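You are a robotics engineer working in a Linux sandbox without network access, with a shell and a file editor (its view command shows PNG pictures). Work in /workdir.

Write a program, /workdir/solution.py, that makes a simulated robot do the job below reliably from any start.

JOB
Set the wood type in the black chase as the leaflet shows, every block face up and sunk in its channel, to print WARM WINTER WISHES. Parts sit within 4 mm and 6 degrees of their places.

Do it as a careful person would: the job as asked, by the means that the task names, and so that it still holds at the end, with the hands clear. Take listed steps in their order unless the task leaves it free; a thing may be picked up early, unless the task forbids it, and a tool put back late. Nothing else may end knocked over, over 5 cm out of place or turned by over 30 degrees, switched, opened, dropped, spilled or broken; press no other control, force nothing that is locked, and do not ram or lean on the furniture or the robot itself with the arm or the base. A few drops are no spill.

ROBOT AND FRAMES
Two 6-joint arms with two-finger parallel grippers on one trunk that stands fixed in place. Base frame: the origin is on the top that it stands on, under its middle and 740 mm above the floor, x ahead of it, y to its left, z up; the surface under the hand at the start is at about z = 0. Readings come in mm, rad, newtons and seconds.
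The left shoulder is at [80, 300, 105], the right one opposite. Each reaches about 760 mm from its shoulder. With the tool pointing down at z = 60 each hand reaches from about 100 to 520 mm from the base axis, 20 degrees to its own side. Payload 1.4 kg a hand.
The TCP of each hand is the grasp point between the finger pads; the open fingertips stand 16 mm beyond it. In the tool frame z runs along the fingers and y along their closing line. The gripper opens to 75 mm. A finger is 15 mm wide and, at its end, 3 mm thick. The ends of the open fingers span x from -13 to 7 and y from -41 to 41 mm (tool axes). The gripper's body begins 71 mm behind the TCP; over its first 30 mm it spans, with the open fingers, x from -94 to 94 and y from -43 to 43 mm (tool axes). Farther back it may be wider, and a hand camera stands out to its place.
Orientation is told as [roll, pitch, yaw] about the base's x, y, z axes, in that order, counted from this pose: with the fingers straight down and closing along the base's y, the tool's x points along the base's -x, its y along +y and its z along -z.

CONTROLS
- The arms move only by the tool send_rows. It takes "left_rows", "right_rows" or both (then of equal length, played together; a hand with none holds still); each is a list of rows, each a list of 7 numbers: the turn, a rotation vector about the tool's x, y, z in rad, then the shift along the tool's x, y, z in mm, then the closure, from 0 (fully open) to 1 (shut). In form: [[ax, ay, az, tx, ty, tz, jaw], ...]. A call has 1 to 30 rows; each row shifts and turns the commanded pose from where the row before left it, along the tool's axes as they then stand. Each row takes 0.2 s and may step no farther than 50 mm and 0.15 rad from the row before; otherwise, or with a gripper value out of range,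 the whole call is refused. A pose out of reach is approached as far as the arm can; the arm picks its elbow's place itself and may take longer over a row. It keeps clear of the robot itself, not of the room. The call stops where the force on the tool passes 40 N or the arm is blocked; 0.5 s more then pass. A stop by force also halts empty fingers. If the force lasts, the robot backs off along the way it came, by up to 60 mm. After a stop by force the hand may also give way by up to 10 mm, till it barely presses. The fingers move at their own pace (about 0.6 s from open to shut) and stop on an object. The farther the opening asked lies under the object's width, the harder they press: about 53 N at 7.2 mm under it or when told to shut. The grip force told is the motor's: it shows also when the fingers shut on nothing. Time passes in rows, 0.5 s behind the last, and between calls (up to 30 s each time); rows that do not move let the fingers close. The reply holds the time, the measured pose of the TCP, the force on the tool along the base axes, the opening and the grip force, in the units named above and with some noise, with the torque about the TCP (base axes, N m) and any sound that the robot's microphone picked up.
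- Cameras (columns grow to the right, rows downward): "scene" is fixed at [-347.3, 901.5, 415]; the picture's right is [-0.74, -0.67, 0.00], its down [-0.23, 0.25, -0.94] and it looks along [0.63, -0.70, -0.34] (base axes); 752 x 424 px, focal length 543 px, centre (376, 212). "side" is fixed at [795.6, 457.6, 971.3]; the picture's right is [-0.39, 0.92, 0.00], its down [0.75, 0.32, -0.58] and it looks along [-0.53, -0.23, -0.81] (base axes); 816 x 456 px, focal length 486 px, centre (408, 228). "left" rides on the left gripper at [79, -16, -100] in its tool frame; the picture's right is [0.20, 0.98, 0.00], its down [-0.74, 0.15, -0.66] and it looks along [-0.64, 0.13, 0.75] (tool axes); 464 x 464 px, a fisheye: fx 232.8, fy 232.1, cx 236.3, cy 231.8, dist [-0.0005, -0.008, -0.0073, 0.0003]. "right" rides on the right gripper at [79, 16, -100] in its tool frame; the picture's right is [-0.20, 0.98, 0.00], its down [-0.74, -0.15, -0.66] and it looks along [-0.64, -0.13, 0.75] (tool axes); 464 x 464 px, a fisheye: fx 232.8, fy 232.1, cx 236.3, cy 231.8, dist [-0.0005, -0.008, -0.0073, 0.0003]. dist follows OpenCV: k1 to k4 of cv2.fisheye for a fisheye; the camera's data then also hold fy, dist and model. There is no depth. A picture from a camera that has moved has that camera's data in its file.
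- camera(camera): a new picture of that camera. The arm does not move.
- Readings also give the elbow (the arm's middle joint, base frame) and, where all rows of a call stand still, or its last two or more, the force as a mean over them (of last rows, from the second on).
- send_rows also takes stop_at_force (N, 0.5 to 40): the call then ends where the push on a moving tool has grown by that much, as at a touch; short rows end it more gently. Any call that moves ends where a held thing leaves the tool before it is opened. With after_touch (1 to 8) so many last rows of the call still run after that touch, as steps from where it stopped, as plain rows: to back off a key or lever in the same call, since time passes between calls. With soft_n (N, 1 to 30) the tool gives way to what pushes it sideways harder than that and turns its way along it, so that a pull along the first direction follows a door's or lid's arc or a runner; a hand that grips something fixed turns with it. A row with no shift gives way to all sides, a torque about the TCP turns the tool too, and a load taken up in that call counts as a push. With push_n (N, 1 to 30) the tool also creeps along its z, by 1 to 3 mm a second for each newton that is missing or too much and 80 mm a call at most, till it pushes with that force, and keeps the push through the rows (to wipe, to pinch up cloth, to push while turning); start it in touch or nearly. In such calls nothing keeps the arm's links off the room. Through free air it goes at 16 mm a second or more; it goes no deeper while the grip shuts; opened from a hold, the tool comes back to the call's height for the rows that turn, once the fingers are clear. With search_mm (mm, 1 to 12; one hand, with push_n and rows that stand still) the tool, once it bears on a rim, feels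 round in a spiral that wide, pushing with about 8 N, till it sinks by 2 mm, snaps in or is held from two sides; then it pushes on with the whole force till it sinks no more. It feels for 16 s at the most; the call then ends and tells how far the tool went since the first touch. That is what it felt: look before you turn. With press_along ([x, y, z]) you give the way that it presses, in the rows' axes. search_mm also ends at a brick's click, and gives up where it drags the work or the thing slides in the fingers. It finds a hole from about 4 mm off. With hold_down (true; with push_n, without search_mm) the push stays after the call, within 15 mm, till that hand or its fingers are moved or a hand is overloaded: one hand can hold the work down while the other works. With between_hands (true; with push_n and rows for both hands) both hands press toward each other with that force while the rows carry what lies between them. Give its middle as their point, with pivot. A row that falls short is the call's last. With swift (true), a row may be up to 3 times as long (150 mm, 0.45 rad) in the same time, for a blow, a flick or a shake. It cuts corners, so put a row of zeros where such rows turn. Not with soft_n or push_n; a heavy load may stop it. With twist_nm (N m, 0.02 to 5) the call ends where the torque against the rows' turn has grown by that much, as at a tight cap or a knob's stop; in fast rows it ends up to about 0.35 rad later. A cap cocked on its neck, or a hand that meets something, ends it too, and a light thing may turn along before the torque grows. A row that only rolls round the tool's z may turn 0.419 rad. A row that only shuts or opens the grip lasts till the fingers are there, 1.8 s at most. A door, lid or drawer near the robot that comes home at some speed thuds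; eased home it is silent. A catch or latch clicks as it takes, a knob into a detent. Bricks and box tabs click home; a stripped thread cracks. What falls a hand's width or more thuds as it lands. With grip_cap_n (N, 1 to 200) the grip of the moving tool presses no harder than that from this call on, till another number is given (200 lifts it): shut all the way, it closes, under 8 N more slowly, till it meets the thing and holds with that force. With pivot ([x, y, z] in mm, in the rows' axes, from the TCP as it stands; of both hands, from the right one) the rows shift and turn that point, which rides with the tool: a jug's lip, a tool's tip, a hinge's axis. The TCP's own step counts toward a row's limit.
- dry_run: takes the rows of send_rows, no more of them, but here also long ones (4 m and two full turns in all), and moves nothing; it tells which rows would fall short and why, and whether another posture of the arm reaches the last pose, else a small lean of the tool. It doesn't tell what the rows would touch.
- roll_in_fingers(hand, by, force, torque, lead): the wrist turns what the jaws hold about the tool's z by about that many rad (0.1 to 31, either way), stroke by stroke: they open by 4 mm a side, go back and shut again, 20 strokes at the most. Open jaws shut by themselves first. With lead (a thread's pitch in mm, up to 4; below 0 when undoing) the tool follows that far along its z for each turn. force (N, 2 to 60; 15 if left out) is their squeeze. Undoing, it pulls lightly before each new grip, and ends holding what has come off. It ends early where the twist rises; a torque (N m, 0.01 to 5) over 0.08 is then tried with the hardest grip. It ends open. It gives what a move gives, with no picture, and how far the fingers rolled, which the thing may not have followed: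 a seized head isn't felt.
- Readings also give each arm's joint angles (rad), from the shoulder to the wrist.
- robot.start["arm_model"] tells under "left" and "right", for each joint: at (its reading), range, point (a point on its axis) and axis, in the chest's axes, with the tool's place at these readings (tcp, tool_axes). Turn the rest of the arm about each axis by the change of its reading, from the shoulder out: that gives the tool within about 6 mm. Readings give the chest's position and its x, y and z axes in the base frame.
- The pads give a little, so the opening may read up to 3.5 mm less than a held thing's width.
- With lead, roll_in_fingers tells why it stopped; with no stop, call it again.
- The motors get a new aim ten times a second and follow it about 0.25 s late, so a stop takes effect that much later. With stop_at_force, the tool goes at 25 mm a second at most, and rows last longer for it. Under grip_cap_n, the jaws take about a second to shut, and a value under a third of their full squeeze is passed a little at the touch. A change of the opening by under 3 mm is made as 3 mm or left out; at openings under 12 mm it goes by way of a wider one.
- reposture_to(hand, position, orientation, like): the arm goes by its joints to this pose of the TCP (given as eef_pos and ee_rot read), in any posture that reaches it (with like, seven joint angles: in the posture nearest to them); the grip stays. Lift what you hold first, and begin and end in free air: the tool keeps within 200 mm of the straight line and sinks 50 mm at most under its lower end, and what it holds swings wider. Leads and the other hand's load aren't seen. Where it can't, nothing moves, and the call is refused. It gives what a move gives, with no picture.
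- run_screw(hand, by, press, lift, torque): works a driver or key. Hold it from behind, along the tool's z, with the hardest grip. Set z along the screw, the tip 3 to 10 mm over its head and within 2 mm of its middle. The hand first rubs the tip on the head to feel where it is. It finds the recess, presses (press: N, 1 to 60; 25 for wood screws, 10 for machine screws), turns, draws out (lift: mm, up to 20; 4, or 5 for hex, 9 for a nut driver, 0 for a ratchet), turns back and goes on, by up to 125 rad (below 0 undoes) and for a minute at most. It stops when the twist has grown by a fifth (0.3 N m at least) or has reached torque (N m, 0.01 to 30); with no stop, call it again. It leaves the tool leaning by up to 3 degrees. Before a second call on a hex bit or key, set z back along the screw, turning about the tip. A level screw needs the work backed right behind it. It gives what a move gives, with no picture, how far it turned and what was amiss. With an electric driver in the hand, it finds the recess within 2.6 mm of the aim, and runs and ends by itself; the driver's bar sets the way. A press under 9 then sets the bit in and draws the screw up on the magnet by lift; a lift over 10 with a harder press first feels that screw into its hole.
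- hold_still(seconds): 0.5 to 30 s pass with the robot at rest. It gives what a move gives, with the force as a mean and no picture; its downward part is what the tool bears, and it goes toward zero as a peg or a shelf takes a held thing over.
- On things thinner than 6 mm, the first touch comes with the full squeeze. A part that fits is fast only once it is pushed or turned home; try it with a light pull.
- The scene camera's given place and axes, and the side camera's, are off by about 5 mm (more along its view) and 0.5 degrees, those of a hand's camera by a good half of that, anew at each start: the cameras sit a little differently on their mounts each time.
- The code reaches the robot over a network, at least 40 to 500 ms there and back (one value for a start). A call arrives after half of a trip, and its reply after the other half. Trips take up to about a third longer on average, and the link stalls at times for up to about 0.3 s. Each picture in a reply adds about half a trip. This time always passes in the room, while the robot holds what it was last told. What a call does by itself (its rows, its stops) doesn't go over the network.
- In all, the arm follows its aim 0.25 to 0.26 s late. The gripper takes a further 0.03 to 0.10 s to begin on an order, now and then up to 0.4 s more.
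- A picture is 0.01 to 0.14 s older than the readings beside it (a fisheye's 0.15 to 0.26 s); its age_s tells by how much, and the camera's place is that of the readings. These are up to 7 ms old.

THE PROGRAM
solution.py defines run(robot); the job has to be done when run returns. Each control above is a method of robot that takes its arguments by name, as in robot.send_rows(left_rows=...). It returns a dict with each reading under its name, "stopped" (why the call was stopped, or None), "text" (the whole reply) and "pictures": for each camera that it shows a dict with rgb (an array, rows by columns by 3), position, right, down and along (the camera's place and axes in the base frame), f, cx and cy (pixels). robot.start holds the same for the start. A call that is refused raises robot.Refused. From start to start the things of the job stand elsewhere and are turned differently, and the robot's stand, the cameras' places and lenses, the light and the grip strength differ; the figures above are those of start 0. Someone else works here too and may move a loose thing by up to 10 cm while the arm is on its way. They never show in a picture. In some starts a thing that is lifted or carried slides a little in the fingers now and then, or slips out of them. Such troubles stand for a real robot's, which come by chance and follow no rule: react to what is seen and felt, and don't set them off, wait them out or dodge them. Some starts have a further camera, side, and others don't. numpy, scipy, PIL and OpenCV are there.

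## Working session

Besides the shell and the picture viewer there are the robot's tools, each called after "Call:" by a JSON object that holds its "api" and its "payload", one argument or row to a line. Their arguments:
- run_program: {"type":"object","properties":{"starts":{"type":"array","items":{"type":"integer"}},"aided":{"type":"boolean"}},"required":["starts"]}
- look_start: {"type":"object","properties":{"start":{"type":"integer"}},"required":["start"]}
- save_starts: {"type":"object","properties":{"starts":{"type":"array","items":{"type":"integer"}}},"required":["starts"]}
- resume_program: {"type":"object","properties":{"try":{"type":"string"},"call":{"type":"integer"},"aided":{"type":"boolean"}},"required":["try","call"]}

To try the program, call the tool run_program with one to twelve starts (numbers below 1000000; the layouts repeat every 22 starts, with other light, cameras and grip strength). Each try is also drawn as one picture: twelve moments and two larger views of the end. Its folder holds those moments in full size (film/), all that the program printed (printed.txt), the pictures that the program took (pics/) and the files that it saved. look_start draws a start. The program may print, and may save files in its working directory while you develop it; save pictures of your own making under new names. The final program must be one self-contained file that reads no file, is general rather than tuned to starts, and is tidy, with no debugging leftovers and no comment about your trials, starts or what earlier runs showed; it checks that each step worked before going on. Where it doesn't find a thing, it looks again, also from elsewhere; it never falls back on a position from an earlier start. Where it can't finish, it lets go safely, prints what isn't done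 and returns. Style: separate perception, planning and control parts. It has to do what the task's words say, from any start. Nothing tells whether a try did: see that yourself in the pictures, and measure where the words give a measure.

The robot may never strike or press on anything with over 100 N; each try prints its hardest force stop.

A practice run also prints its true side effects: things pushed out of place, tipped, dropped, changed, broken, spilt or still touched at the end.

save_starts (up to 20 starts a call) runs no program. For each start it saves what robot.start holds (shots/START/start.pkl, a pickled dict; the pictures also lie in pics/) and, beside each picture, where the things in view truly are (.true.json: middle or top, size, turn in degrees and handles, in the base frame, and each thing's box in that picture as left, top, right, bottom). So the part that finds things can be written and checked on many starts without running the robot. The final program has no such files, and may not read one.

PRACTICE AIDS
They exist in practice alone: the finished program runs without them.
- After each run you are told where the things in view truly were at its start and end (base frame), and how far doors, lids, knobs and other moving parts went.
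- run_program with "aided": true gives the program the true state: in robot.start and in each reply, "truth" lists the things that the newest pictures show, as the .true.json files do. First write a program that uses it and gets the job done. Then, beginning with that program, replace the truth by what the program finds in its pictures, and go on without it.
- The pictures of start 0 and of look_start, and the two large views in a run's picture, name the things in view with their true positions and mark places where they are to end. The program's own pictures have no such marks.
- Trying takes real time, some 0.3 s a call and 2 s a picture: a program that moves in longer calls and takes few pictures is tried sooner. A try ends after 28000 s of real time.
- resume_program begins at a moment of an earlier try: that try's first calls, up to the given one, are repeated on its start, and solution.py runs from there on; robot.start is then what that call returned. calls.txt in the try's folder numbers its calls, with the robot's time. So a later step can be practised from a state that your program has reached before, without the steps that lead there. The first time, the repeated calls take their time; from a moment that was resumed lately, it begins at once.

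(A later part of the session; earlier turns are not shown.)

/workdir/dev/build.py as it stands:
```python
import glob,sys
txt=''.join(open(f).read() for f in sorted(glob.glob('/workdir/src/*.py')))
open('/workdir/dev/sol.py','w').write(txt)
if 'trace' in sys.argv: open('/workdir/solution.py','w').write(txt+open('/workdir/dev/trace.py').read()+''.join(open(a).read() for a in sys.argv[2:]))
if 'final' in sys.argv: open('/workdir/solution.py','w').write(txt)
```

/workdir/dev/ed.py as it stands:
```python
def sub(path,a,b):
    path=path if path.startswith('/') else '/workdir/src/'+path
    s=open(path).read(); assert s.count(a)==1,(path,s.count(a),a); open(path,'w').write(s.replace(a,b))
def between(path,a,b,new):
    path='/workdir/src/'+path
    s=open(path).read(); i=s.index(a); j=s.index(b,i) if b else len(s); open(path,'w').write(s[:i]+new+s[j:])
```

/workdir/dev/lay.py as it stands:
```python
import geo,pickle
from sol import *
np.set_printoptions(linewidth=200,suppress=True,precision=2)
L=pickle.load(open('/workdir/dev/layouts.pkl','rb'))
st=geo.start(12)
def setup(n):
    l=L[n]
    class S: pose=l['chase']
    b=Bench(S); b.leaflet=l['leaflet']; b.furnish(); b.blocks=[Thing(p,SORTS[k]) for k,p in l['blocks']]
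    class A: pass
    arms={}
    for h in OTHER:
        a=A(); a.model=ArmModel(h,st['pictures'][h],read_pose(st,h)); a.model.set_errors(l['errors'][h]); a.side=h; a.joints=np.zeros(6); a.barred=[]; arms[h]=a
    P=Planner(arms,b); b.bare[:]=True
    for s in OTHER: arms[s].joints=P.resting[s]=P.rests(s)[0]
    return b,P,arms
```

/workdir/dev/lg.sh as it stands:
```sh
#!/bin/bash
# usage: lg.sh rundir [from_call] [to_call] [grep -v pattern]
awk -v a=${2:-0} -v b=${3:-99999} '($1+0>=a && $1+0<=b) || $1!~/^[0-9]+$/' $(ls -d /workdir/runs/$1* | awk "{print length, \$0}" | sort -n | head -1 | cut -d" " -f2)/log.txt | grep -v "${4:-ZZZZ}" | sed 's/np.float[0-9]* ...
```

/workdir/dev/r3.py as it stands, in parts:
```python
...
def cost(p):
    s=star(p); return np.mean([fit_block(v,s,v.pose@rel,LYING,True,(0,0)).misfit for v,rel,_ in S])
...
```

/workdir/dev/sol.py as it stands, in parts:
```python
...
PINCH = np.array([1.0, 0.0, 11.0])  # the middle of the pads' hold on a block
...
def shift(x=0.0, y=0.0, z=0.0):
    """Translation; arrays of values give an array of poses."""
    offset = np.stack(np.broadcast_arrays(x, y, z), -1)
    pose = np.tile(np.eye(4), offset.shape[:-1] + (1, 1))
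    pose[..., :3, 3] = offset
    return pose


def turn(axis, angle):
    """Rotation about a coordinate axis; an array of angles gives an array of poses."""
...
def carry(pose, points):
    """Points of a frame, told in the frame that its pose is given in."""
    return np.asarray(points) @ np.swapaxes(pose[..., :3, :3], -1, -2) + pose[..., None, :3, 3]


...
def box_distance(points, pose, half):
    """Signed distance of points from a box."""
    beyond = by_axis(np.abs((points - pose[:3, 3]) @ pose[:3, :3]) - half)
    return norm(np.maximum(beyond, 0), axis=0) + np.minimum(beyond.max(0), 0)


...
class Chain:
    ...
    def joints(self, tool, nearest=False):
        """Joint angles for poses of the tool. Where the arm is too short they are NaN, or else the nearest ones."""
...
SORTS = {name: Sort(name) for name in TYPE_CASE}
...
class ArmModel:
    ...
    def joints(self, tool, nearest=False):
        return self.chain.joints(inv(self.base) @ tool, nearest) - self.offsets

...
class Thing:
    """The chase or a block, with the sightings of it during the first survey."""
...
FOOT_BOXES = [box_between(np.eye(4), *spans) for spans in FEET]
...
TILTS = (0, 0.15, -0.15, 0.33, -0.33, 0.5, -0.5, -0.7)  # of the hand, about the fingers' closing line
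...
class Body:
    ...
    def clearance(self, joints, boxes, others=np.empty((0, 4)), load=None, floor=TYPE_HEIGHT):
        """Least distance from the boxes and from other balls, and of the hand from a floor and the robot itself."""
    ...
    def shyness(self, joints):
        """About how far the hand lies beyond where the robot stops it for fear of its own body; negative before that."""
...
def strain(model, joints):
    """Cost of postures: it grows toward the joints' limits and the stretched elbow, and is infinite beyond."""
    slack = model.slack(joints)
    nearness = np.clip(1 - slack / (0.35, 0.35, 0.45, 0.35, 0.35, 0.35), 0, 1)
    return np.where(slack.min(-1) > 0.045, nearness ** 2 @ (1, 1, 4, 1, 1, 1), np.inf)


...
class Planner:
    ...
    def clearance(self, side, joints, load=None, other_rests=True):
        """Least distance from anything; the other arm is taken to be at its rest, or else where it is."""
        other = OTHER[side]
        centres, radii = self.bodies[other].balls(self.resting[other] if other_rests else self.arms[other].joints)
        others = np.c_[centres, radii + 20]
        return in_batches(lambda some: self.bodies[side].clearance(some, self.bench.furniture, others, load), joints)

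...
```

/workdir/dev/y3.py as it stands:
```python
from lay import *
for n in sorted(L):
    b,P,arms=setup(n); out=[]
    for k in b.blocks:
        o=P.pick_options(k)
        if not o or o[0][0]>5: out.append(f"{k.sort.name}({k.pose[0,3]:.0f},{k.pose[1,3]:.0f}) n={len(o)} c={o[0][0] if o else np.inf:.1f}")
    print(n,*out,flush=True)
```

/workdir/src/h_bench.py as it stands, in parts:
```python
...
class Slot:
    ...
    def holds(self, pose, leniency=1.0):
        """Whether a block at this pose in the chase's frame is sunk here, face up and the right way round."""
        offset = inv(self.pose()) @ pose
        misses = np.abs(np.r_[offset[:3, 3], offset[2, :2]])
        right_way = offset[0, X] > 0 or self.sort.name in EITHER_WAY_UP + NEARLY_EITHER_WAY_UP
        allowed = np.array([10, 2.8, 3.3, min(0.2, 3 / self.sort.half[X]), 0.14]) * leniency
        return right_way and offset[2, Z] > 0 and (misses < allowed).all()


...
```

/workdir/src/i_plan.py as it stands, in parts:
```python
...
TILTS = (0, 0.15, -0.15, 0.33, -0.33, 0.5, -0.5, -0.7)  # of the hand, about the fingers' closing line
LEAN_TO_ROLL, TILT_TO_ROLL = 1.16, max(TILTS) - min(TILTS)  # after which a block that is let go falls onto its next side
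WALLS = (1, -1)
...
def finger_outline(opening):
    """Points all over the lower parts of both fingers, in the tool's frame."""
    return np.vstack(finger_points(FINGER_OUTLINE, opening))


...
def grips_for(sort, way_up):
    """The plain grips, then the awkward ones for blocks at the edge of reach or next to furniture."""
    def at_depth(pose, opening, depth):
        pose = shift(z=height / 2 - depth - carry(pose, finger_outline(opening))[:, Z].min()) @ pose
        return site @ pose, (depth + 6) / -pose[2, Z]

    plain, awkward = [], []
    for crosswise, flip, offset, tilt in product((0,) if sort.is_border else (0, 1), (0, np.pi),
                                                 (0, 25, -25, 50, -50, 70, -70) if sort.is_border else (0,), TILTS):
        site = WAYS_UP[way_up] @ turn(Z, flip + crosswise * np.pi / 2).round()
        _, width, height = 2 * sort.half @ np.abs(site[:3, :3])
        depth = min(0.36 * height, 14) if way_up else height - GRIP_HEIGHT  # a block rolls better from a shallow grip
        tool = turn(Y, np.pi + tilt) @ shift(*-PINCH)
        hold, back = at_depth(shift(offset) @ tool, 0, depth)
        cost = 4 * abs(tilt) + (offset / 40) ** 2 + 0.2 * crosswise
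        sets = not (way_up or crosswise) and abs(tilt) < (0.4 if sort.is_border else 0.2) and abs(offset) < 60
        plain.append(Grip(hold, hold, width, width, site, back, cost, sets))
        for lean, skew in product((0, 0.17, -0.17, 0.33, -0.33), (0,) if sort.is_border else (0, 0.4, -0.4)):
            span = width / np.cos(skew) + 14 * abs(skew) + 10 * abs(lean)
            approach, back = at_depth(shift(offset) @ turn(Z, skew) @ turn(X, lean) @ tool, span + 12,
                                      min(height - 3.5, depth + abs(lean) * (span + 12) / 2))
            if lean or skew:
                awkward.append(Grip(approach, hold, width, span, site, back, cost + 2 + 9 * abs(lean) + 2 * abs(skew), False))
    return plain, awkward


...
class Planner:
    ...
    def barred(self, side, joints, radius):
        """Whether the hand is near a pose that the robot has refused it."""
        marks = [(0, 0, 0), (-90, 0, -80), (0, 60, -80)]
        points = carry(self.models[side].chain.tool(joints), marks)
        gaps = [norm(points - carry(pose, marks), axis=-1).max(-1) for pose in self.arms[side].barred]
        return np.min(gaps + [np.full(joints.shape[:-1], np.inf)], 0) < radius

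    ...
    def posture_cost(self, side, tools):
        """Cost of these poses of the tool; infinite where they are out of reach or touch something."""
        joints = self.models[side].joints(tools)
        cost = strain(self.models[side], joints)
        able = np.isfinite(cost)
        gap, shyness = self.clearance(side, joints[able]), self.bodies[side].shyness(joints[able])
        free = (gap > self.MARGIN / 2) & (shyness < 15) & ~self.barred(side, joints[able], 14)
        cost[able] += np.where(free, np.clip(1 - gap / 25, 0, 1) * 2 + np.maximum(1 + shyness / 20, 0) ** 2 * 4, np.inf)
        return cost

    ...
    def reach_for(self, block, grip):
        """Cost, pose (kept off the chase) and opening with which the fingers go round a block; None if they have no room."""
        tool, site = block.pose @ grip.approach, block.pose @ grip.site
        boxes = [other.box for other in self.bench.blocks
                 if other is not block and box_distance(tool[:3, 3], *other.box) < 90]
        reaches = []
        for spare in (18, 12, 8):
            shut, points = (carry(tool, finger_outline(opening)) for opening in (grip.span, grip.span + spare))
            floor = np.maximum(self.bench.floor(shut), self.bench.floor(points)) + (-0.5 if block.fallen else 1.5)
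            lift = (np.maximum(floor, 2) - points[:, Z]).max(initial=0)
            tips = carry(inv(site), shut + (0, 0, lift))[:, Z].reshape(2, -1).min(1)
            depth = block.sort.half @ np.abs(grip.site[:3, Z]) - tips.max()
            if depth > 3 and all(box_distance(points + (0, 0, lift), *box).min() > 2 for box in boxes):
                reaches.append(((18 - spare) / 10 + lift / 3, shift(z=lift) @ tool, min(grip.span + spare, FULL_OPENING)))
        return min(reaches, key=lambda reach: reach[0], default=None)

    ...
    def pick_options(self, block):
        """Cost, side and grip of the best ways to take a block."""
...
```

```bash
cd /workdir/dev; cat > e.py <<'EOF'
from ed import sub
f='i_plan.py'
sub(f,"""            shut, points = (carry(tool, finger_outline(opening)) for opening in (grip.span, grip.span + spare))
""","""            shut, points = (carry(tool, finger_outline(opening)) for opening in (grip.width, grip.span + spare))
""")
EOF
PYTHONPATH=. python3 e.py; python3 build.py; cat > y4.py <<'EOF'
from lay import *
import sys
# how near to the feet do blocks lie?
rows=[]
for n in L:
    for k,p in L[n]['blocks']:
        rows.append((min(box_distance(p[:3,3],*x) for x in FOOT_BOXES[1:]),n,k,p[:2,3].round()))
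for r in sorted(rows,key=lambda r:r[0])[:14]: print(round(r[0]),*r[1:])
b,P,arms=setup(0)
for x in (130,138,146):
    print(x,end=': ')
    for y in (230,265,300,335,370):
        s=''
        for yaw in range(0,90,15):
            b.blocks=[Thing(shift(x,y,11.5)@turn(Z,np.radians(yaw)),SORTS['S'])]
            o=P.pick_options(b.blocks[0]); s+=str(min(len(o),9))
        print(s,end=' ',flush=True)
    print()
EOF
time python3 y4.py
```

```text
21 8 W [  85. -422.]
27 10 E [120. 194.]
31 1 I [ 106. -170.]
32 9 E [  80. -167.]
36 8 W [  84. -163.]
38 17 * [ 117. -169.]
40 0 S [134. 290.]
41 3 N [ 135. -269.]
41 3 H [ 132. -183.]
44 3 * [  61. -444.]
44 0 M [138. 397.]
48 15 I [142. 205.]
48 18 E [142. 236.]
49 6 R [143. 292.]
130: 219993 440243 011002 032332 796259 
138: 321193 814347 334303 147486 999999 
146: 432212 921969 759114 979999 999922 
real	0m4.072s
user	0m4.208s
sys	0m0.060s
```

```bash
cd /workdir/dev; cat > y5.py <<'EOF'
from lay import *
import itertools
b,P,arms=setup(0); side='left'; body=P.bodies[side]; m=P.models[side]
keys=np.array(list(itertools.product((0,1),(0,np.pi),(0,.15,-.15,.33,-.33,.5,-.5,.6,.7,-.7,-.8,-.9),(0,.17,-.17,.33,-.33),(0,.2,-.2,.4,-.4,.55,-.55))))
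c,f,t,l,s=keys.T
G=turn(Z,f+c*np.pi/2+s)@turn(X,l)@turn(Y,np.pi+t)@shift(*-PINCH)
G=shift(z=4)@G
cur=np.isin(t,TILTS)&np.isin(np.abs(s),(0,.4))
sets={'cur':cur,'skew.2':np.isin(t,TILTS)&(np.abs(s)<.5),'skew.55':np.isin(t,TILTS),'tilt':np.isin(np.abs(s),(0,.4)),'all':cur|True}
res={k:[] for k in sets}; res['tilt,floor8']=[]; res['all,floor8']=[]
for x,y,yaw in itertools.product((130,138),(250,275,300,325,350),range(0,90,10)):
    T=shift(x,y,11.5)@turn(Z,np.radians(yaw))@G
    J=m.joints(np.stack([T,shift(z=40)@T])); ok=np.isfinite(strain(m,J).max(0))
    for fl in (23,8):
        gap=np.full(len(G),-99.); g=body.clearance(J[:,ok],b.furniture,floor=fl).min(0); sh=body.shyness(J[:,ok]).max(0)
        gap[ok]=np.minimum(g,10-sh)
        if fl==23:
            for k,v in sets.items(): res[k].append(gap[v].max())
        else:
            res['tilt,floor8'].append(gap[sets['tilt']].max()); res['all,floor8'].append(gap.max())
            if x==130 and y==300: print(yaw,keys[gap.argmax()],gap.max().round())
for k,v in res.items(): print(k,np.percentile(v,(0,5,10,25,50)).round(),(np.array(v)<4).mean().round(2))
EOF
time python3 y5.py
```

```text
0 [0.   0.   0.6  0.33 0.2 ] 8.0
10 [0.   0.   0.6  0.33 0.  ] 9.0
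20 [ 0.    0.    0.6   0.33 -0.2 ] 9.0
30 [ 0.    0.    0.6   0.33 -0.4 ] 9.0
40 [ 0.    0.    0.6   0.33 -0.55] 9.0
50 [ 0.    0.    0.6   0.33 -0.55] 4.0
60 [1.   3.14 0.6  0.33 0.55] 4.0
70 [1.   3.14 0.6  0.33 0.55] 8.0
80 [1.   3.14 0.6  0.33 0.4 ] 7.0
cur [-5.  0.  2.  5.  7.] 0.17
skew.2 [-5.  1.  4.  5.  8.] 0.11
skew.55 [1. 5. 5. 6. 9.] 0.03
tilt [-4.  0.  2.  5.  7.] 0.17
all [1. 5. 5. 6. 9.] 0.03
tilt,floor8 [-2.  3.  4.  7.  9.] 0.09
all,floor8 [ 4.  6.  8.  9. 11.] 0.0
real	0m10.878s
user	0m10.997s
sys	0m0.072s
```

```bash
cd /workdir/dev; cat > e.py <<'EOF'
from ed import sub
f='i_plan.py'
sub(f,"""        _, width, height = 2 * sort.half""","""        length, width, height = 2 * sort.half""")
sub(f,"""        for lean, skew in product((0, 0.17, -0.17, 0.33, -0.33), (0,) if sort.is_border else (0, 0.4, -0.4)):
""","""        straightens = 0 if sort.is_border else 0.72 * np.arctan2(length, width)  # farther askew, it would be held by its corners
        for lean, skew in product(LEANS, [skew for skew in SKEWS if abs(skew) <= straightens]):
""")
sub(f,"""LEAN_TO_ROLL, TILT_TO_ROLL""","""LEANS = (0, 0.17, -0.17, 0.33, -0.33)  # of the closing line itself
SKEWS = (0, 0.2, -0.2, 0.4, -0.4, 0.6, -0.6)  # of the closing line, seen from above
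LEAN_TO_ROLL, TILT_TO_ROLL""")
EOF
PYTHONPATH=. python3 e.py; python3 build.py; python3 y4.py | tail -3; python3 y3.py
```

```text
130: 219993 751578 211002 035462 998699 
138: 321193 916899 657315 859997 999999 
146: 432212 921999 999138 999999 999922 
0 S(134,290) n=3 c=9.1
1
2
3
4
5 W(601,354) n=30 c=5.7
6 R(143,292) n=17 c=7.3
7
8 W(84,-163) n=2 c=5.5
9
10
12 R(604,300) n=11 c=7.8
15
17 N(143,-302) n=22 c=7.7
18 E(142,236) n=38 c=8.1
19 =(619,-319) n=30 c=5.6
```

```bash
cd /workdir/dev; cat > e.py <<'EOF'
from ed import sub
f='i_plan.py'
sub(f,"""        free = (gap > self.MARGIN / 2) & (shyness < 15) & ~self.barred(side, joints[able], 14)
        cost[able] += np.where(free, np.clip(1 - gap / 25, 0, 1) * 2 + np.maximum(1 + shyness / 20, 0) ** 2 * 4, np.inf)
""","""        free = (gap > 0) & (shyness < 15) & ~self.barred(side, joints[able], 14)
        tightness = np.interp(gap, (0, self.MARGIN / 2, 25), (20, 1.7, 0)) + np.maximum(1 + shyness / 20, 0) ** 2 * 4
        cost[able] += np.where(free, tightness, np.inf)
""")
EOF
PYTHONPATH=. python3 e.py; python3 build.py; python3 y4.py | tail -3; W=230 ./lg.sh 034_start88 52 125 "open\|sight" | head -70
```

```text
130: 319994 993799 455234 649998 999999 
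138: 421194 929999 999847 999999 999999 
146: 643214 931999 999199 999939 999936 
 53 94.0 mv r 15 [ 214. -352. 87.] err [ 1.7 -0.2 1.4] [-1 -8 -2 -5 1 -2] F [2.4, -0.4, 0.5] w 75.0 
 55 99.3 mv l 20 [455. 472. 57.] err [2.6 2.8 0.7] [ 1 -3 1 -17 3 9] F [-5.5, -3.2, -2.2] w 75.0 
 56 99.3 LOSE = (452.8 468.0 11.5 | 0.0 0.0 96.6)
 56 99.3 study SMEWWRIS=*IWNETARH*= missing doubt 720
 56 99.3 PLAN far border ('left', 'set', (0.0), '(387.4 452.2 11.5 | 0.0 0.0 -84.1)', '->', '(424.7 234.2 15.2 | 0.0 0.0 -88.1)', 'grip', '(-1.0 0.0 15.0 | 180.0 0.0 0.0)')
 58 102.8 mv l 5 [385. 452. 53.] err [-2.5 -1.3 -2.5] [-1 1 9 -1 3 4] F [4.7, 2.8, 0.6] w 75.0 
 62 105.7 mv l 2 [385. 453. 46.] err [-2. -0.4 0.4] [ 1 -2 1 7 2 0] F [-1.1, -1.2, 1.0] w 35.0 
 64 107.3 mv l 4 [386. 453. 26.] err [-1.5 -0.2 -0.8] [1 2 0 5 3 0] F [0.3, 0.9, 1.8] w 35.0 
 67 110.4 mv l 6 [387. 454. 63.] err [ 0. 0.1 -2.6] [ 1 4 5 -6 -1 0] F [-0.3, -0.1, -1.9] w 16.1 
 69 113.4 mv l 10 [424. 235. 63.] err [-0.5 -0.6 -3. ] [-2 9 -1 1 1 -5] F [5.1, -0.6, 1.0] w 16.1 
 70 113.4 held = True (0.8 -0.3 -1.1 | 0.0 -0.1 0.1) nominal (0.8 -0.3 -0.3 | 0.0 -0.1 0.1)
 70 113.4 chase ((0.02), (0.74), '(-0.0 -0.7 0.5 | -0.2 0.3 0.0)')
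 72 115.6 mv l 3 [419. 241. 56.] err [-3.7 -0.1 -6.4] [-3 16 2 11 5 0] F [1.4, 0.6, 0.4] w 16.1 
 74 117.4 mv l 1 [422. 242. 65.] err [-1.9 0.2 -0. ] [-1 -1 -1 9 4 0] F [0.9, -0.1, -2.0] w 16.1 T
 76 119.2 mv l 1 [422. 241. 62.] err [-1.6 -0. -2.5] [-2 4 3 2 3 4] F [-1.8, 1.4, 0.7] w 16.1 T
 77 120.5 mv l 3 [421. 243. 48.] err [-0.9 1.4 -2.1] [ 3 7 -3 7 1 0] F [-0.2, -0.1, 1.2] w 16.1 T
 78 125.3 mv l 20 [425. 234. 32.] err [ 0.2 3.5 -1.8] [ 2 -1 7 -8 16 1] F [-3.7, 1.0, -1.1] w 15.9 T
 79 126.3 mv l 1 [425. 237. 32.] err [ 0.1 1.2 -1.2] [-1 4 -2 1 10 -2] F [-2.1, -0.4, -0.9] w 15.9 T
 81 129.1 mv l 5 [425. 237. 55.] err [-0.2 0.5 -0.9] [ 2 -3 7 -7 -2 0] F [-3.4, -2.0, -3.1] w 29.0 T
 83 130.5 chase ((0.0), (0.7), '(-0.1 1.7 0.8 | -0.2 0.4 0.1)')
 83 130.5 SET far border (-1.3 0.0 0.0 | 0.0 0.0 0.0)
 83 130.5 PLAN near border ('right', 'regrip', (8.0), '(551.2 -41.7 11.5 | 0.0 0.0 16.9)', '->', '(177.1 67.3 11.5 | 0.0 0.0 135.0)', 'grip', '(-29.4 0.0 16.6 | 180.0 28.6 180.0)')
 85 136.5 mv l 19 [185. 359. 86.] err [-2.2 0.5 -0. ] [ 5 3 1 7 2 -1] F [3.2, 0.4, 1.1] w 74.8 
 87 140.7 mv r 15 [ 562. -132. 111.] err [-1.7 1.2 1.2] [ 1 -5 4 1 8 -1] F [-4.6, -1.9, -0.6] w 75.0 
 90 144.9 mv r 14 [514. -49. 59.] err [ 0.1 -1. 1.5] [-1 0 -7 8 -3 0] F [-0.7, -1.1, 0.8] w 75.0 
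 93 147.6 mv r 3 [513. -48. 44.] err [-1.1 0.6 -0.3] [ 1 -4 9 -6 3 -4] F [0.4, -0.5, 2.9] w 35.0 
 95 149.2 mv r 4 [522. -45. 27.] err [-1.2 -0.1 0.4] [ 0 -2 0 6 2 -1] F [-6.1, -2.7, -0.3] w 35.0 
 98 152.2 mv r 6 [522. -45. 67.] err [-0.2 0.3 -2.6] [ 1 16 -22 18 -1 1] F [3.1, 1.1, -0.9] w 15.9 
 100 157.8 mv r 22 [198. 44. 65.] err [-0. -1.5 -3.5] [ 0 7 2 1 -5 4] F [3.4, 2.9, 0.3] w 15.9 
 101 157.8 held = True (-0.0 -0.3 1.7 | -0.0 0.4 -0.3) nominal (0.8 -0.3 1.1 | -0.0 0.4 -0.3)
 101 157.8 LOSE * (295.1 40.1 11.5 | 0.0 0.0 169.2)
 101 157.8 SETBACK <run_path>.Setback: the spot for the block is taken
 102 160.0 mv r 2 [198. 45. 65.] err [-0.5 0.3 -3.5] [ 2 3 10 -13 0 0] F [-0.2, -0.1, -2.9] w 15.9 T
 103 160.8 anchor right [ -2. 14. 12. -9. -15. 11.]
 105 164.1 mv r 10 [155. 114. 64.] err [-0.9 -2.5 -2.6] [-1 4 1 9 4 2] F [-0.1, -1.2, 1.3] w 15.9 
 106 164.1 held = True (-0.1 0.1 0.1 | 0.0 -0.2 0.1) nominal (0.7 -0.3 1.2 | 0.0 0.3 -0.2)
 108 166.7 mv r 5 [156. 115. 29.] err [-0.4 -1.5 -1.2] [0 2 0 6 0 0] F [0.8, 0.3, 1.3] w 15.9 
 109 168.1 mv r 2 [156. 116. 28.] err [-0.5 -0.8 2. ] [ 0 -2 -8 15 1 0] F [0.4, 1.6, 4.6] w 15.9 T
 111 170.8 mv r 5 [155. 106. 55.] err [-0.7 -0.1 -3. ] [ 1 3 9 -11 2 -1] F [-0.4, 0.4, -2.7] w 28.8 T
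 112 172.2 PLAN near border ('left', 'set', (0.1), '(155.9 146.3 11.5 | 0.0 0.0 90.0)', '->', '(219.6 228.2 15.2 | 0.0 0.0 92.1)', 'grip', '(-1.0 0.0 15.0 | 180.0 0.0 0.0)')
 114 177.1 mv r 17 [ 215. -351. 85.] err [ 2. 1.1 -0.4] [ 4 -4 3 -11 4 3] F [1.6, 0.9, 0.2] w 75.0 
 116 180.8 mv l 13 [157. 147. 53.] err [ 1.3 1.8 -2.6] [ 5 14 2 0 5 2] F [1.7, -0.3, 1.5] w 74.8 
 120 183.8 mv l 3 [158. 144. 44.] err [ 0.3 0.5 -1.2] [-3 8 0 0 5 4] F [1.0, -1.1, 1.2] w 34.7 
 122 185.2 mv l 3 [159. 144. 26.] err [ 0.4 0.6 -0.4] [ 0 3 0 0 4 -4] F [-0.4, 0.4, 1.8] w 34.7 
 125 188.3 mv l 6 [159. 142. 66.] err [ 0.4 -1.8 -0.5] [-3 7 -3 -4 2 0] F [0.4, -0.8, -2.8] w 16.1 
```

```bash
cd /workdir/dev; grep -n "SETBACK" ../runs/034_start95/log.txt ../runs/034_start89/log.txt ../runs/034_start94/log.txt | cut -c1-150; grep "PLAN I of WISHES" ../runs/034_start95/log.txt | cut -c1-200
```

```text
../runs/034_start95/log.txt:674: 632  805.6 SETBACK <run_path>.Setback: the block does not sit in its place
../runs/034_start95/log.txt:714: 670  851.9 SETBACK <run_path>.Setback: the block does not sit in its place
../runs/034_start95/log.txt:986: 955 1189.2 SETBACK <run_path>.Jammed: the block does not go in
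../runs/034_start89/log.txt:140: 104  162.7 SETBACK <run_path>.Setback: the right arm stopped short: stopped in row 6 (right hand): the held thing lef
../runs/034_start89/log.txt:666: 625  825.8 SETBACK <run_path>.Jammed: the block does not go in
../runs/034_start94/log.txt:153: 119  225.9 SETBACK <run_path>.Jammed: the block does not go in
 573  736.0 PLAN I of WISHES ('right', 'regrip', np.float64(4.2), '(512.0 -219.7 11.5 | 0.0 0.0 117.3)', '->', '(264.3 25.0 11.5 | 0.0 0.0 0.0)', 'grip', '(1.0 0.0 15.0 | 180.0 0.0 180.0)')
 597  765.9 PLAN I of WISHES ('left', 'set', np.float64(0.0), '(263.4 25.3 11.5 | 0.0 0.0 -0.1)', '->', '(285.0 181.0 15.2 | 0.0 0.0 -91.7)', 'grip', '(1.0 0.0 15.0 | 180.0 0.0 180.0)')
 602  773.4 PLAN I of WISHES ('left', 'set', np.float64(0.0), '(263.5 26.2 11.5 | 0.0 0.0 -179.9)', '->', '(285.0 181.0 15.2 | 0.0 0.0 88.3)', 'grip', '(-1.0 0.0 15.0 | 180.0 0.0 0.0)')
 634  807.8 PLAN I of WISHES ('left', 'set', np.float64(1.8), '(287.1 192.2 12.9 | -0.1 -0.0 88.8)', '->', '(285.7 179.2 15.2 | 0.0 0.0 -91.9)', 'grip', '(1.0 0.0 15.0 | 180.0 0.0 180.0)')
 672  854.1 PLAN I of WISHES ('left', 'set', np.float64(2.9), '(285.9 191.1 13.3 | 0.1 0.0 -92.6)', '->', '(285.8 179.0 15.2 | 0.0 0.0 -91.9)', 'grip', '(-0.7 0.0 15.9 | 180.0 8.6 180.0)')
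```

```bash
cd /workdir/dev; W=200 ./lg.sh 034_start95 565 573 "open"; echo ...; W=200 ./lg.sh 034_start95 612 712 "open" | grep -v "^ *6[45][0-9] .* mv"
```

```text
 565 724.9 mv l 1 [286. 157. 56.] err [ 1.6 0.9 -1. ] [ 5 8 -3 0 2 5] F [2.1, -1.1, 0.1] w 33.0 T
 566 726.2 mv l 3 [285. 157. 43.] err [-0.4 -0.5 -0.3] [ 0 1 -1 1 -5 3] F [0.3, 0.1, 1.8] w 33.0 T
 567 729.6 mv l 13 [285. 161. 35.] err [0.2 3.7 3.2] [ 8 0 -12 24 5 1] F [-0.2, -0.3, 0.6] w 33.0 T
 569 732.1 mv l 5 [285. 151. 32.] err [0.4 3.8 0.3] [11 3 -3 12 0 5] F [2.0, -3.5, -0.3] w 33.0 T
 571 734.8 mv l 5 [286. 150. 54.] err [ 0.1 -0.5 -1.7] [ 0 6 0 -2 -2 1] F [-1.0, -0.2, -1.7] w 46.1 T
 573 736.0 chase ((0.08), (0.47), '(-1.2 -0.3 -0.5 | 0.1 0.1 -0.0)')
 573 736.0 sight W ((0.124), (0.98), '(-0.7 0.0 0.6 | -0.2 -0.2 0.4)')
 573 736.0 sight W ((0.114), (0.98), '(-0.4 -0.2 0.2 | -1.4 -0.9 0.2)')
 573 736.0 SET W of WISHES (-3.7 0.0 0.0 | 0.0 0.0 -0.0)
 573 736.0 PLAN I of WISHES ('right', 'regrip', (4.2), '(512.0 -219.7 11.5 | 0.0 0.0 117.3)', '->', '(264.3 25.0 11.5 | 0.0 0.0 0.0)', 'grip', '(1.0 0.0 15.0 | 180.0 0.0 180.0)')
...
 612 781.9 mv l 1 [267. 28. 27.] err [ 1.1 -0.7 1.1] [ 2 2 -7 3 -3 5] F [-0.4, -0.3, 1.7] w 51.8 T
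 615 784.9 mv l 6 [267. 28. 62.] err [ 0.2 0.4 -3.6] [ 1 8 4 -5 0 -1] F [-0.1, 0.4, -2.3] w 33.0 
 617 789.1 mv l 16 [288. 182. 65.] err [ 2.8 1.9 -0.5] [10 10 -8 2 3 4] F [1.4, -1.5, 1.0] w 32.6 
 618 789.1 sight I ((0.159), (0.96), '(0.4 -0.6 0.1 | 0.0 0.0 0.3)')
 618 789.1 sight I ((0.156), (0.96), '(0.1 -0.6 0.1 | -0.0 1.6 0.4)')
 618 789.1 sight I ((0.153), (0.95), '(-0.4 -0.2 0.3 | -0.3 4.3 0.3)')
 618 789.1 sight I ((0.164), (0.96), '(-0.2 -0.1 1.9 | 0.1 2.8 0.2)')
 618 789.1 held I True (0.4 -0.6 -0.0 | 0.0 0.0 0.3) nominal (0.4 -0.6 0.6 | 0.0 0.0 0.3)
 618 789.1 chase ((0.01), (0.51), '(1.2 0.1 -0.3 | 0.1 -0.0 -0.1)')
 620 791.1 mv l 3 [288. 194. 57.] err [ 1.6 2. -1.4] [ 8 9 -2 0 2 8] F [0.3, -0.1, 1.9] w 33.0 
 622 792.8 mv l 1 [287. 192. 57.] err [ 1.6 1.6 -2.2] [ 8 12 -3 -1 0 8] F [2.7, 0.3, -1.2] w 33.0 T
 623 794.1 mv l 3 [287. 193. 47.] err [0.8 1.1 2.3] [ 7 -3 -7 10 -4 7] F [0.9, 0.4, 2.2] w 33.0 T
 624 797.5 mv l 13 [286. 193. 32.] err [ 0.4 1.6 -0.1] [ 7 4 -3 5 -2 0] F [-5.4, 1.1, 0.8] w 33.0 T
 625 798.5 mv l 1 [286. 191. 33.] err [0.3 2.6 0.1] [ 7 7 -7 11 4 -1] F [-1.0, 1.5, -1.5] w 33.0 T
 627 801.2 mv l 5 [286. 191. 56.] err [ 0.2 0.1 -0.5] [ 1 1 1 -2 0 2] F [0.4, -0.3, -2.4] w 45.8 T
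 629 802.3 chase ((0.09), (0.52), '(-1.0 -0.4 -0.3 | 0.1 -0.0 -0.3)')
 629 802.3 sight I ((0.112), (0.96), '(1.4 -0.7 -0.8 | -0.0 -0.0 0.8)')
 629 802.3 sight I ((0.11), (0.95), '(2.0 -0.5 -0.2 | 0.2 -1.7 0.6)')
 631 805.6 mv l 9 [325. 134. 99.] err [ 0.8 1.9 -1.4] [ 6 8 -4 7 -2 8] F [1.1, -0.5, -0.9] w 74.9 
 632 805.6 chase ((0.01), (0.42), '(0.7 -1.6 -0.5 | 0.0 -0.1 0.1)')
 632 805.6 sight I ((0.115), (0.99), '(-0.1 -0.3 -1.4 | -0.0 -0.0 -0.1)')
 632 805.6 sight I ((0.107), (0.98), '(0.6 -1.2 -1.1 | -5.2 -3.1 1.1)')
 632 805.6 SETBACK <run_path>.Setback: the block does not sit in its place
 633 807.0 mv l 2 [324. 134. 103.] err [-0.7 0.2 1.1] [-1 -3 -2 5 1 -3] F [-0.9, 0.6, -1.9] w 74.9 T
 634 807.8 anchor left [ 2. 8. -6. 2. 10. 0.]
 634 807.8 PLAN I of WISHES ('left', 'set', (1.8), '(287.1 192.2 12.9 | -0.1 -0.0 88.8)', '->', '(285.7 179.2 15.2 | 0.0 0.0 -91.9)', 'grip', '(1.0 0.0 15.0 | 180.0 0.0 180.0)')
 636 814.1 mv l 26 [285. 194. 50.] err [-2.2 1. -5.8] [ 3 8 17 -14 -1 5] F [1.9, -0.9, 1.0] w 74.9 
 637 814.1 sight I ((0.109), (0.96), '(2.4 2.1 0.9 | 0.1 -0.0 0.5)')
 637 814.1 sight I ((0.112), (0.95), '(3.1 2.4 0.3 | 1.0 -1.8 0.8)')
 656 835.6 sight I ((0.161), (0.96), '(-0.4 0.8 -1.0 | 0.0 0.1 -0.7)')
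 656 835.6 sight I ((0.146), (0.96), '(-1.2 0.9 -0.9 | 0.9 3.7 -0.4)')
 656 835.6 sight I ((0.15), (0.95), '(0.2 0.2 0.3 | 0.2 -4.5 0.1)')
 656 835.6 sight I ((0.186), (0.96), '(0.4 0.3 0.1 | -0.0 -1.7 -0.3)')
 656 835.6 held I True (-0.6 0.7 -0.7 | 0.0 0.1 -0.7) nominal (0.1 0.7 -4.0 | 0.0 0.1 -0.7)
 656 835.6 chase ((0.01), (0.49), '(-0.9 0.7 -0.6 | 0.1 0.1 -0.1)')
 660 839.3 mv l 1 [283. 192. 61.] err [-2.2 1.5 -3.7] [ 0 4 11 -4 -2 2] F [-0.4, 0.3, -2.6] w 33.0 T
 661 840.7 mv l 3 [283. 191. 46.] err [-1.8 -0.5 -3.9] [ -5 3 13 -13 0 -4] F [0.5, -0.1, 1.6] w 33.0 T
 662 844.0 mv l 13 [285. 191. 32.] err [ 0.7 0.1 -4.6] [ 1 2 17 -25 1 3] F [-2.7, 1.2, -1.0] w 33.0 T
 663 845.0 mv l 1 [283. 190. 32.] err [-1.1 1.5 -4.2] [ 0 -2 21 -20 3 4] F [-2.1, 1.8, 0.2] w 33.0 T
 665 847.7 mv l 5 [281. 188. 52.] err [-2.5 -0.6 -4.2] [ -7 2 15 -13 -2 0] F [-0.1, 1.4, -2.3] w 45.8 T
 667 848.9 chase ((0.1), (0.53), '(-0.4 -0.1 -0.9 | 0.1 0.1 0.0)')
 667 848.9 sight I ((0.116), (0.96), '(-1.8 -0.5 -0.3 | 0.0 0.0 -0.7)')
 667 848.9 sight I ((0.113), (0.96), '(-2.2 -0.2 -0.4 | 1.6 1.9 0.3)')
 669 851.9 mv l 8 [323. 130. 98.] err [-1.3 -2.5 -1.8] [ -8 1 7 -10 -1 -3] F [1.3, 0.6, -1.8] w 74.9 
 670 851.9 chase ((0.03), (0.4), '(1.4 -0.7 -0.4 | 0.0 -0.2 0.1)')
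 670 851.9 sight I ((0.11), (0.98), '(0.2 0.3 -1.6 | 0.1 0.0 -0.0)')
 670 851.9 sight I ((0.107), (0.98), '(-0.7 1.3 -0.9 | 6.3 4.4 1.5)')
 670 851.9 SETBACK <run_path>.Setback: the block does not sit in its place
 671 853.3 mv l 2 [322. 131. 99.] err [-1. 1.6 -2.9] [ 2 -3 14 -8 -1 1] F [0.2, 0.2, -1.4] w 74.9 T
 672 854.1 anchor left [ 3. 10. 9. -11. 6. 5.]
 672 854.1 PLAN I of WISHES ('left', 'set', (2.9), '(285.9 191.1 13.3 | 0.1 0.0 -92.6)', '->', '(285.8 179.0 15.2 | 0.0 0.0 -91.9)', 'grip', '(-0.7 0.0 15.9 | 180.0 8.6 180.0)')
 674 856.8 mv l 8 [285. 192. 53.] err [-0.9 -0. -4. ] [ 0 8 9 -9 -3 2] F [-0.9, -0.8, 0.8] w 74.9 
 675 856.8 sight I ((0.132), (0.96), '(-2.2 -0.5 1.2 | 0.0 0.0 0.2)')
 675 856.8 sight I ((0.133), (0.95), '(-1.8 -0.5 1.2 | 0.1 -1.5 0.3)')
 678 859.3 mv l 2 [284. 198. 50.] err [-1.5 1.1 -3.1] [ 1 -3 16 -12 0 1] F [1.6, -2.7, 0.2] w 51.8 
 680 861.0 mv l 1 [284. 198. 49.] err [-2.6 1.7 -4.6] [ -1 -1 20 -13 2 2] F [-1.1, 1.2, 1.7] w 51.8 T
 682 862.7 mv l 1 [283. 198. 50.] err [-3.7 2.4 -5.5] [ 0 -1 24 -13 1 1] F [-3.0, 0.7, -1.4] w 51.8 T
 684 864.4 mv l 1 [286. 197. 51.] err [-2.2 1.4 -5.2] [ 2 7 15 -10 -2 1] F [-2.3, 0.7, -1.1] w 51.8 T
 685 865.8 mv l 3 [284. 194. 33.] err [-1.2 0.6 -1.5] [-3 4 3 0 5 -2] F [2.5, -0.3, 4.2] w 51.8 T
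 687 867.5 mv l 1 [285. 194. 34.] err [-1. 0.5 -0.8] [-1 -3 6 -2 1 6] F [0.4, -1.9, -1.0] w 51.8 T
 690 870.4 mv l 6 [284. 195. 69.] err [-2. 1.2 -3.3] [ 0 -3 16 -10 1 0] F [-1.7, -0.4, -1.4] w 32.6 
 692 872.2 mv l 4 [282. 182. 67.] err [-4.3 2.3 -4.6] [ 0 -3 22 -6 -2 4] F [-2.4, 2.2, -2.0] w 32.6 
 693 872.2 sight I ((0.192), (0.96), '(-2.4 -0.7 3.2 | -0.0 -0.3 0.9)')
 693 872.2 sight I ((0.203), (0.96), '(-0.5 -0.6 2.2 | -0.4 -5.9 0.5)')
 693 872.2 sight I ((0.168), (0.95), '(-1.1 -0.1 1.0 | -0.1 -0.6 0.2)')
 693 872.2 sight I ((0.207), (0.96), '(-0.7 -0.3 1.4 | -0.3 -0.6 0.2)')
 693 872.2 held I True (-1.1 -0.5 1.6 | -0.0 -0.3 0.9) nominal (-1.2 -0.5 -2.6 | -0.0 -0.3 0.9)
 693 872.2 chase ((0.03), (0.47), '(-0.6 0.8 -0.6 | 0.1 -0.0 -0.0)')
 695 874.1 mv l 3 [283. 193. 55.] err [-3.1 2.1 -6.7] [ 1 -1 30 -22 1 -1] F [-3.3, -0.6, -0.7] w 32.6 
 697 875.8 mv l 1 [285. 192. 60.] err [-2.1 1.9 -5. ] [ 2 0 21 -16 2 0] F [-2.2, 1.8, -1.2] w 32.6 T
 699 877.5 mv l 1 [286. 189. 61.] err [-1.5 -0.4 -4.5] [-6 8 10 -9 2 0] F [-1.8, 2.5, -1.1] w 32.6 T
 700 878.9 mv l 3 [286. 191. 46.] err [-0.3 -0.1 -2.6] [ -2 -2 13 -14 1 5] F [0.6, -0.4, 2.3] w 32.6 T
 701 882.3 mv l 13 [285. 192. 35.] err [-0.9 0.8 -1.6] [ 4 -8 14 -11 -6 11] F [2.8, -0.1, 2.0] w 32.6 T
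 702 883.2 mv l 1 [284. 191. 35.] err [-1.7 2.6 -1.6] [ 1 -8 16 -6 6 6] F [-2.1, 2.5, -0.1] w 32.6 T
 704 885.9 mv l 5 [282. 196. 54.] err [-1.5 2.3 -2.9] [ 3 -4 16 -8 1 10] F [-1.2, -1.5, -2.0] w 45.8 T
 706 887.3 chase ((0.11), (0.53), '(0.5 1.0 -0.6 | -0.0 0.0 0.1)')
 706 887.3 sight I ((0.127), (0.95), '(1.2 -0.5 -0.7 | 0.0 0.0 0.2)')
 706 887.3 sight I ((0.132), (0.95), '(1.0 -0.3 -1.0 | 0.6 1.9 0.6)')
 708 890.3 mv l 8 [323. 133. 98.] err [-1.6 1.2 -2. ] [ 2 -1 7 0 -4 4] F [-0.1, 0.9, -2.1] w 74.6 
 709 890.3 chase ((0.02), (0.42), '(0.0 -1.2 -0.3 | 0.1 -0.2 -0.0)')
 709 890.3 sight I ((0.109), (0.99), '(0.9 0.4 -1.9 | 0.1 0.0 -1.3)')
 709 890.3 sight I ((0.103), (0.98), '(-0.2 1.2 -0.5 | 5.8 4.1 0.3)')
 709 890.3 SET I of WISHES (-10.2 0.0 0.0 | 0.0 0.0 0.0)
 709 890.3 PLAN S of WISHES ('left', 'set', (1.2), '(252.1 614.7 11.5 | 0.0 0.0 145.1)', '->', '(286.5 200.5 15.2 | 0.0 0.0 -91.8)', 'grip', '(-2.6 0.0 15.0 | 180.0 -8.6 0.0)')
 711 895.2 mv l 16 [254. 612. 54.] err [-0.6 -1. -2.1] [ -1 -6 17 -14 0 5] F [-1.8, -2.3, -0.1] w 74.6 
 712 895.2 sight S ((0.101), (1.0), '(1.3 -0.7 0.7 | -0.2 1.5 0.4)')
 712 895.2 sight S ((0.103), (1.0), '(-0.1 0.0 -0.2 | -0.0 0.5 -0.1)')
```

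```bash
cd /workdir/dev; sed -i 's/allowed = np.array(\[10, 2.8/allowed = np.array([15, 2.8/' ../src/h_bench.py; W=170 ./lg.sh 034_start89 574 665 "open\|sight" | sed -E 's/\[ *-?[0-9]+( +-?[0-9]+){5}\] F/F/'
```

```text
 574 764.5 mv l 9 [332. 168. 68.] err [-0.5 -1.4 0.7] F [1.8, -0.7, -0.5] w 32.8 
 575 764.5 held E True (-0.2 0.5 0.1 | 0.0 0.2 -0.5) nominal (-0.5 0.5 -0.9 | 0.0 0.2 -0.5)
 575 764.5 chase ((0.09), (0.47), '(-0.3 -0.4 0.3 | -0.1 0.2 -0.2)')
 577 766.1 mv l 3 [332. 175. 58.] err [-0.2 -0.4 -2.1] F [1.7, -0.8, 1.7] w 32.8 
 579 767.8 mv l 1 [332. 175. 62.] err [-0.2 -0.7 0.7] F [2.9, -2.2, 0.6] w 32.8 T
 580 769.2 mv l 3 [333. 176. 48.] err [0.6 0.6 1.1] F [-0.6, -1.4, 1.3] w 32.8 T
 581 772.6 mv l 13 [333. 176. 34.] err [1.3 0.6 0. ] F [-3.9, 1.6, -1.3] w 32.8 T
 582 774.4 mv l 5 [332. 166. 35.] err [0.4 1.2 0.4] F [2.4, -1.5, 0.2] w 32.8 T
 584 777.1 mv l 5 [333. 165. 55.] err [ 0.5 -0.5 -0.7] F [-0.3, -0.1, -1.7] w 45.8 T
 586 778.2 chase ((0.15), (0.45), '(0.2 0.8 0.2 | -0.0 0.2 0.2)')
 586 778.2 SET E of WINTER (-0.2 0.0 0.0 | 0.0 0.0 -0.0)
 586 778.2 PLAN R of WINTER ('left', 'set', (2.1), '(311.9 509.0 11.5 | 0.0 0.0 116.5)', '->', '(332.2 198.8 15.2 | 0.0 0.0 -89.5)', 'grip', '(-2.6 0.0 15.0 | 180.0 -8.6 
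 588 782.1 mv l 13 [315. 505. 55.] err [ 1.6 -1.3 -1.1] F [3.2, -0.2, 0.7] w 74.8 
 592 784.9 mv l 2 [316. 504. 46.] err [ 0.8 -1.5 -0.7] F [-0.5, 0.1, 0.3] w 51.9 
 594 786.5 mv l 4 [314. 506. 27.] err [ 0.1 -1.6 -1.1] F [0.7, -0.7, 0.7] w 51.9 
 597 789.5 mv l 6 [313. 507. 64.] err [-0.3 0.7 -0.9] F [3.0, 0.6, -1.3] w 33.0 
 599 795.6 mv l 25 [333. 201. 65.] err [ 0.9 -1.5 0. ] F [3.9, 0.6, 0.0] w 33.0 
 600 795.6 held R True (1.1 -0.3 -0.2 | 0.0 0.7 -0.8) nominal (2.4 -0.3 1.8 | 0.0 0.7 -0.8)
 600 795.6 chase ((0.14), (0.47), '(-1.1 -2.5 -0.1 | -0.1 0.1 -0.2)')
 602 797.2 mv l 3 [330. 208. 55.] err [-0.5 0.4 -2. ] F [-2.5, -0.4, 0.3] w 33.0 
 604 798.9 mv l 1 [331. 205. 56.] err [-0.6 -1.5 -1.3] F [0.6, 1.9, -2.5] w 33.0 T
 605 800.3 mv l 3 [330. 206. 43.] err [-0.6 -0.7 -0.9] F [0.6, 0.6, 2.7] w 33.0 T
 606 804.5 mv l 17 [328. 198. 40.] err [-3.9 3.1 7.7] F [2.5, 4.0, 6.0] w 33.0 T
 608 806.8 mv l 4 [328. 197. 65.] err [-0.3 -1.3 -0.3] F [-0.2, 1.3, -2.4] w 33.0 T
 610 808.6 mv l 4 [333. 201. 65.] err [ 1.6 -0.1 0.5] F [-3.0, -0.5, -1.0] w 33.0 
 611 808.6 held R True (-0.0 -0.0 -0.1 | 0.0 0.7 0.0) nominal (2.3 -0.3 1.7 | 0.0 1.4 -0.8)
 611 808.6 chase ((0.12), (0.48), '(0.5 1.6 -0.4 | -0.0 -0.1 0.2)')
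 613 810.3 mv l 3 [332. 208. 55.] err [-0.3 -1. -1.6] F [-0.2, -0.4, 2.2] w 33.0 
 614 811.9 mv l 3 [333. 207. 51.] err [ 0.8 -1.2 7.4] F [0.2, 0.7, 7.3] w 33.0 T
 616 814.0 mv l 3 [334. 208. 66.] err [ 0.9 0.7 -0.7] F [-0.6, 0.3, -2.1] w 33.0 T
 618 816.0 mv l 5 [332. 203. 64.] err [ 0.6 -0.1 -0.9] F [-3.4, 1.2, -1.8] w 33.0 
 619 816.0 held R True (-0.1 -0.0 -0.2 | 0.0 0.6 0.1) nominal (2.2 -0.3 1.5 | 0.0 2.0 -0.7)
 619 816.0 chase ((0.13), (0.48), '(-1.0 -1.3 -0.3 | -0.0 0.1 -0.2)')
 621 817.7 mv l 3 [330. 207. 55.] err [-0.5 -0.8 -1.7] F [-2.5, -0.8, 0.5] w 33.0 
 622 819.1 mv l 3 [330. 207. 44.] err [-0.2 -0.3 0.3] F [-0.2, -0.8, 1.4] w 33.0 T
 623 823.3 mv l 17 [327. 198. 41.] err [-3.9 3.1 8.2] F [1.7, 3.9, 7.2] w 33.0 T
 625 825.8 mv l 4 [327. 196. 65.] err [-0.2 -1.9 -0.4] F [0.2, 0.1, -2.5] w 33.0 T
 625 825.8 SETBACK <run_path>.Jammed: the block does not go in
 626 827.0 mv l 2 [328. 196. 65.] err [ 0.4 -0.2 -0.1] F [-0.3, 0.0, -2.6] w 33.0 T
 627 827.7 anchor left [ 2. 16. 4. -2. 2. 5.]
 629 834.3 mv l 27 [317. 306. 63.] err [-2.7 0.8 -1.9] F [1.4, 0.3, 2.5] w 33.0 
 630 834.3 held R True (-0.1 -0.0 0.3 | 0.0 0.5 0.6) nominal (2.1 -0.3 1.8 | 0.0 2.5 -0.1)
 632 836.4 mv l 5 [317. 306. 26.] err [-2.4 1.3 -1. ] F [-0.5, -0.4, 1.8] w 33.0 
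 633 837.6 mv l 2 [317. 306. 25.] err [-2.2 1.3 1.5] F [-1.7, 0.7, 1.8] w 33.0 T
 635 840.3 mv l 5 [316. 303. 55.] err [-2.4 1.4 -0.8] F [0.6, 0.3, -1.8] w 46.0 T
 637 841.5 chase None
 637 841.5 search_chase None
 639 845.1 mv l 10 [349. 73. 101.] err [-0.7 3.8 0.7] F [0.7, -0.6, -1.3] w 75.0 
 640 845.1 chase ((0.06), (0.44), '(1.9 -1.1 0.1 | -0.1 0.0 -0.1)')
 640 845.1 SET E of WINTER (-1.9 -0.0 0.0 | 0.0 0.0 -0.0)
 640 845.1 PLAN R of WINTER ('left', 'set', (0.0), '(315.9 311.2 11.5 | 0.0 0.0 105.1)', '->', '(333.1 195.4 15.2 | 0.0 0.0 -89.8)', 'grip', '(1.0 0.0 15.0 | 180.0 0.0 18
 643 853.9 mv l 34 [314. 313. 55.] err [-1.9 0.7 -0.8] F [3.2, -2.0, 0.3] w 75.0 
 647 856.7 mv l 2 [314. 312. 46.] err [-1.4 -0.4 -0.6] F [-1.3, -0.1, 1.6] w 51.9 
 649 858.1 mv l 3 [313. 313. 27.] err [-2.1 1.3 -1.5] F [-0.1, -1.2, 2.7] w 51.9 
 651 859.8 mv l 1 [313. 311. 27.] err [-2.6 -0.6 -1.7] F [-4.1, 0.1, -1.7] w 51.9 T
 654 863.3 mv l 6 [313. 310. 64.] err [-1.8 -0.8 -1.2] F [-0.5, 1.1, -3.1] w 33.0 
 657 871.1 mv l 31 [331. 198. 64.] err [-2.2 2.3 -1.3] F [-1.3, 2.7, -1.4] w 33.0 
 658 871.1 held R True (-1.2 0.6 -1.1 | -0.0 -0.4 0.6) nominal (-0.2 0.6 0.0 | -0.0 -0.4 0.6)
 658 871.1 chase ((0.01), (0.26), '(-1.0 1.3 -0.1 | -0.1 0.2 0.1)')
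 660 872.8 mv l 3 [331. 206. 57.] err [-0.4 3.1 -2. ] F [-0.1, -0.1, 1.6] w 33.0 
 662 874.5 mv l 1 [330. 203. 58.] err [-1.4 2. -1.6] F [-3.4, 2.0, -1.9] w 33.0 T
 663 875.9 mv l 3 [329. 203. 45.] err [-1.5 0.8 -1.2] F [0.2, 1.2, 2.1] w 33.0 T
 664 880.1 mv l 17 [328. 193. 42.] err [-3.5 4.4 9.4] F [2.9, -1.4, 6.5] w 33.0 T
```

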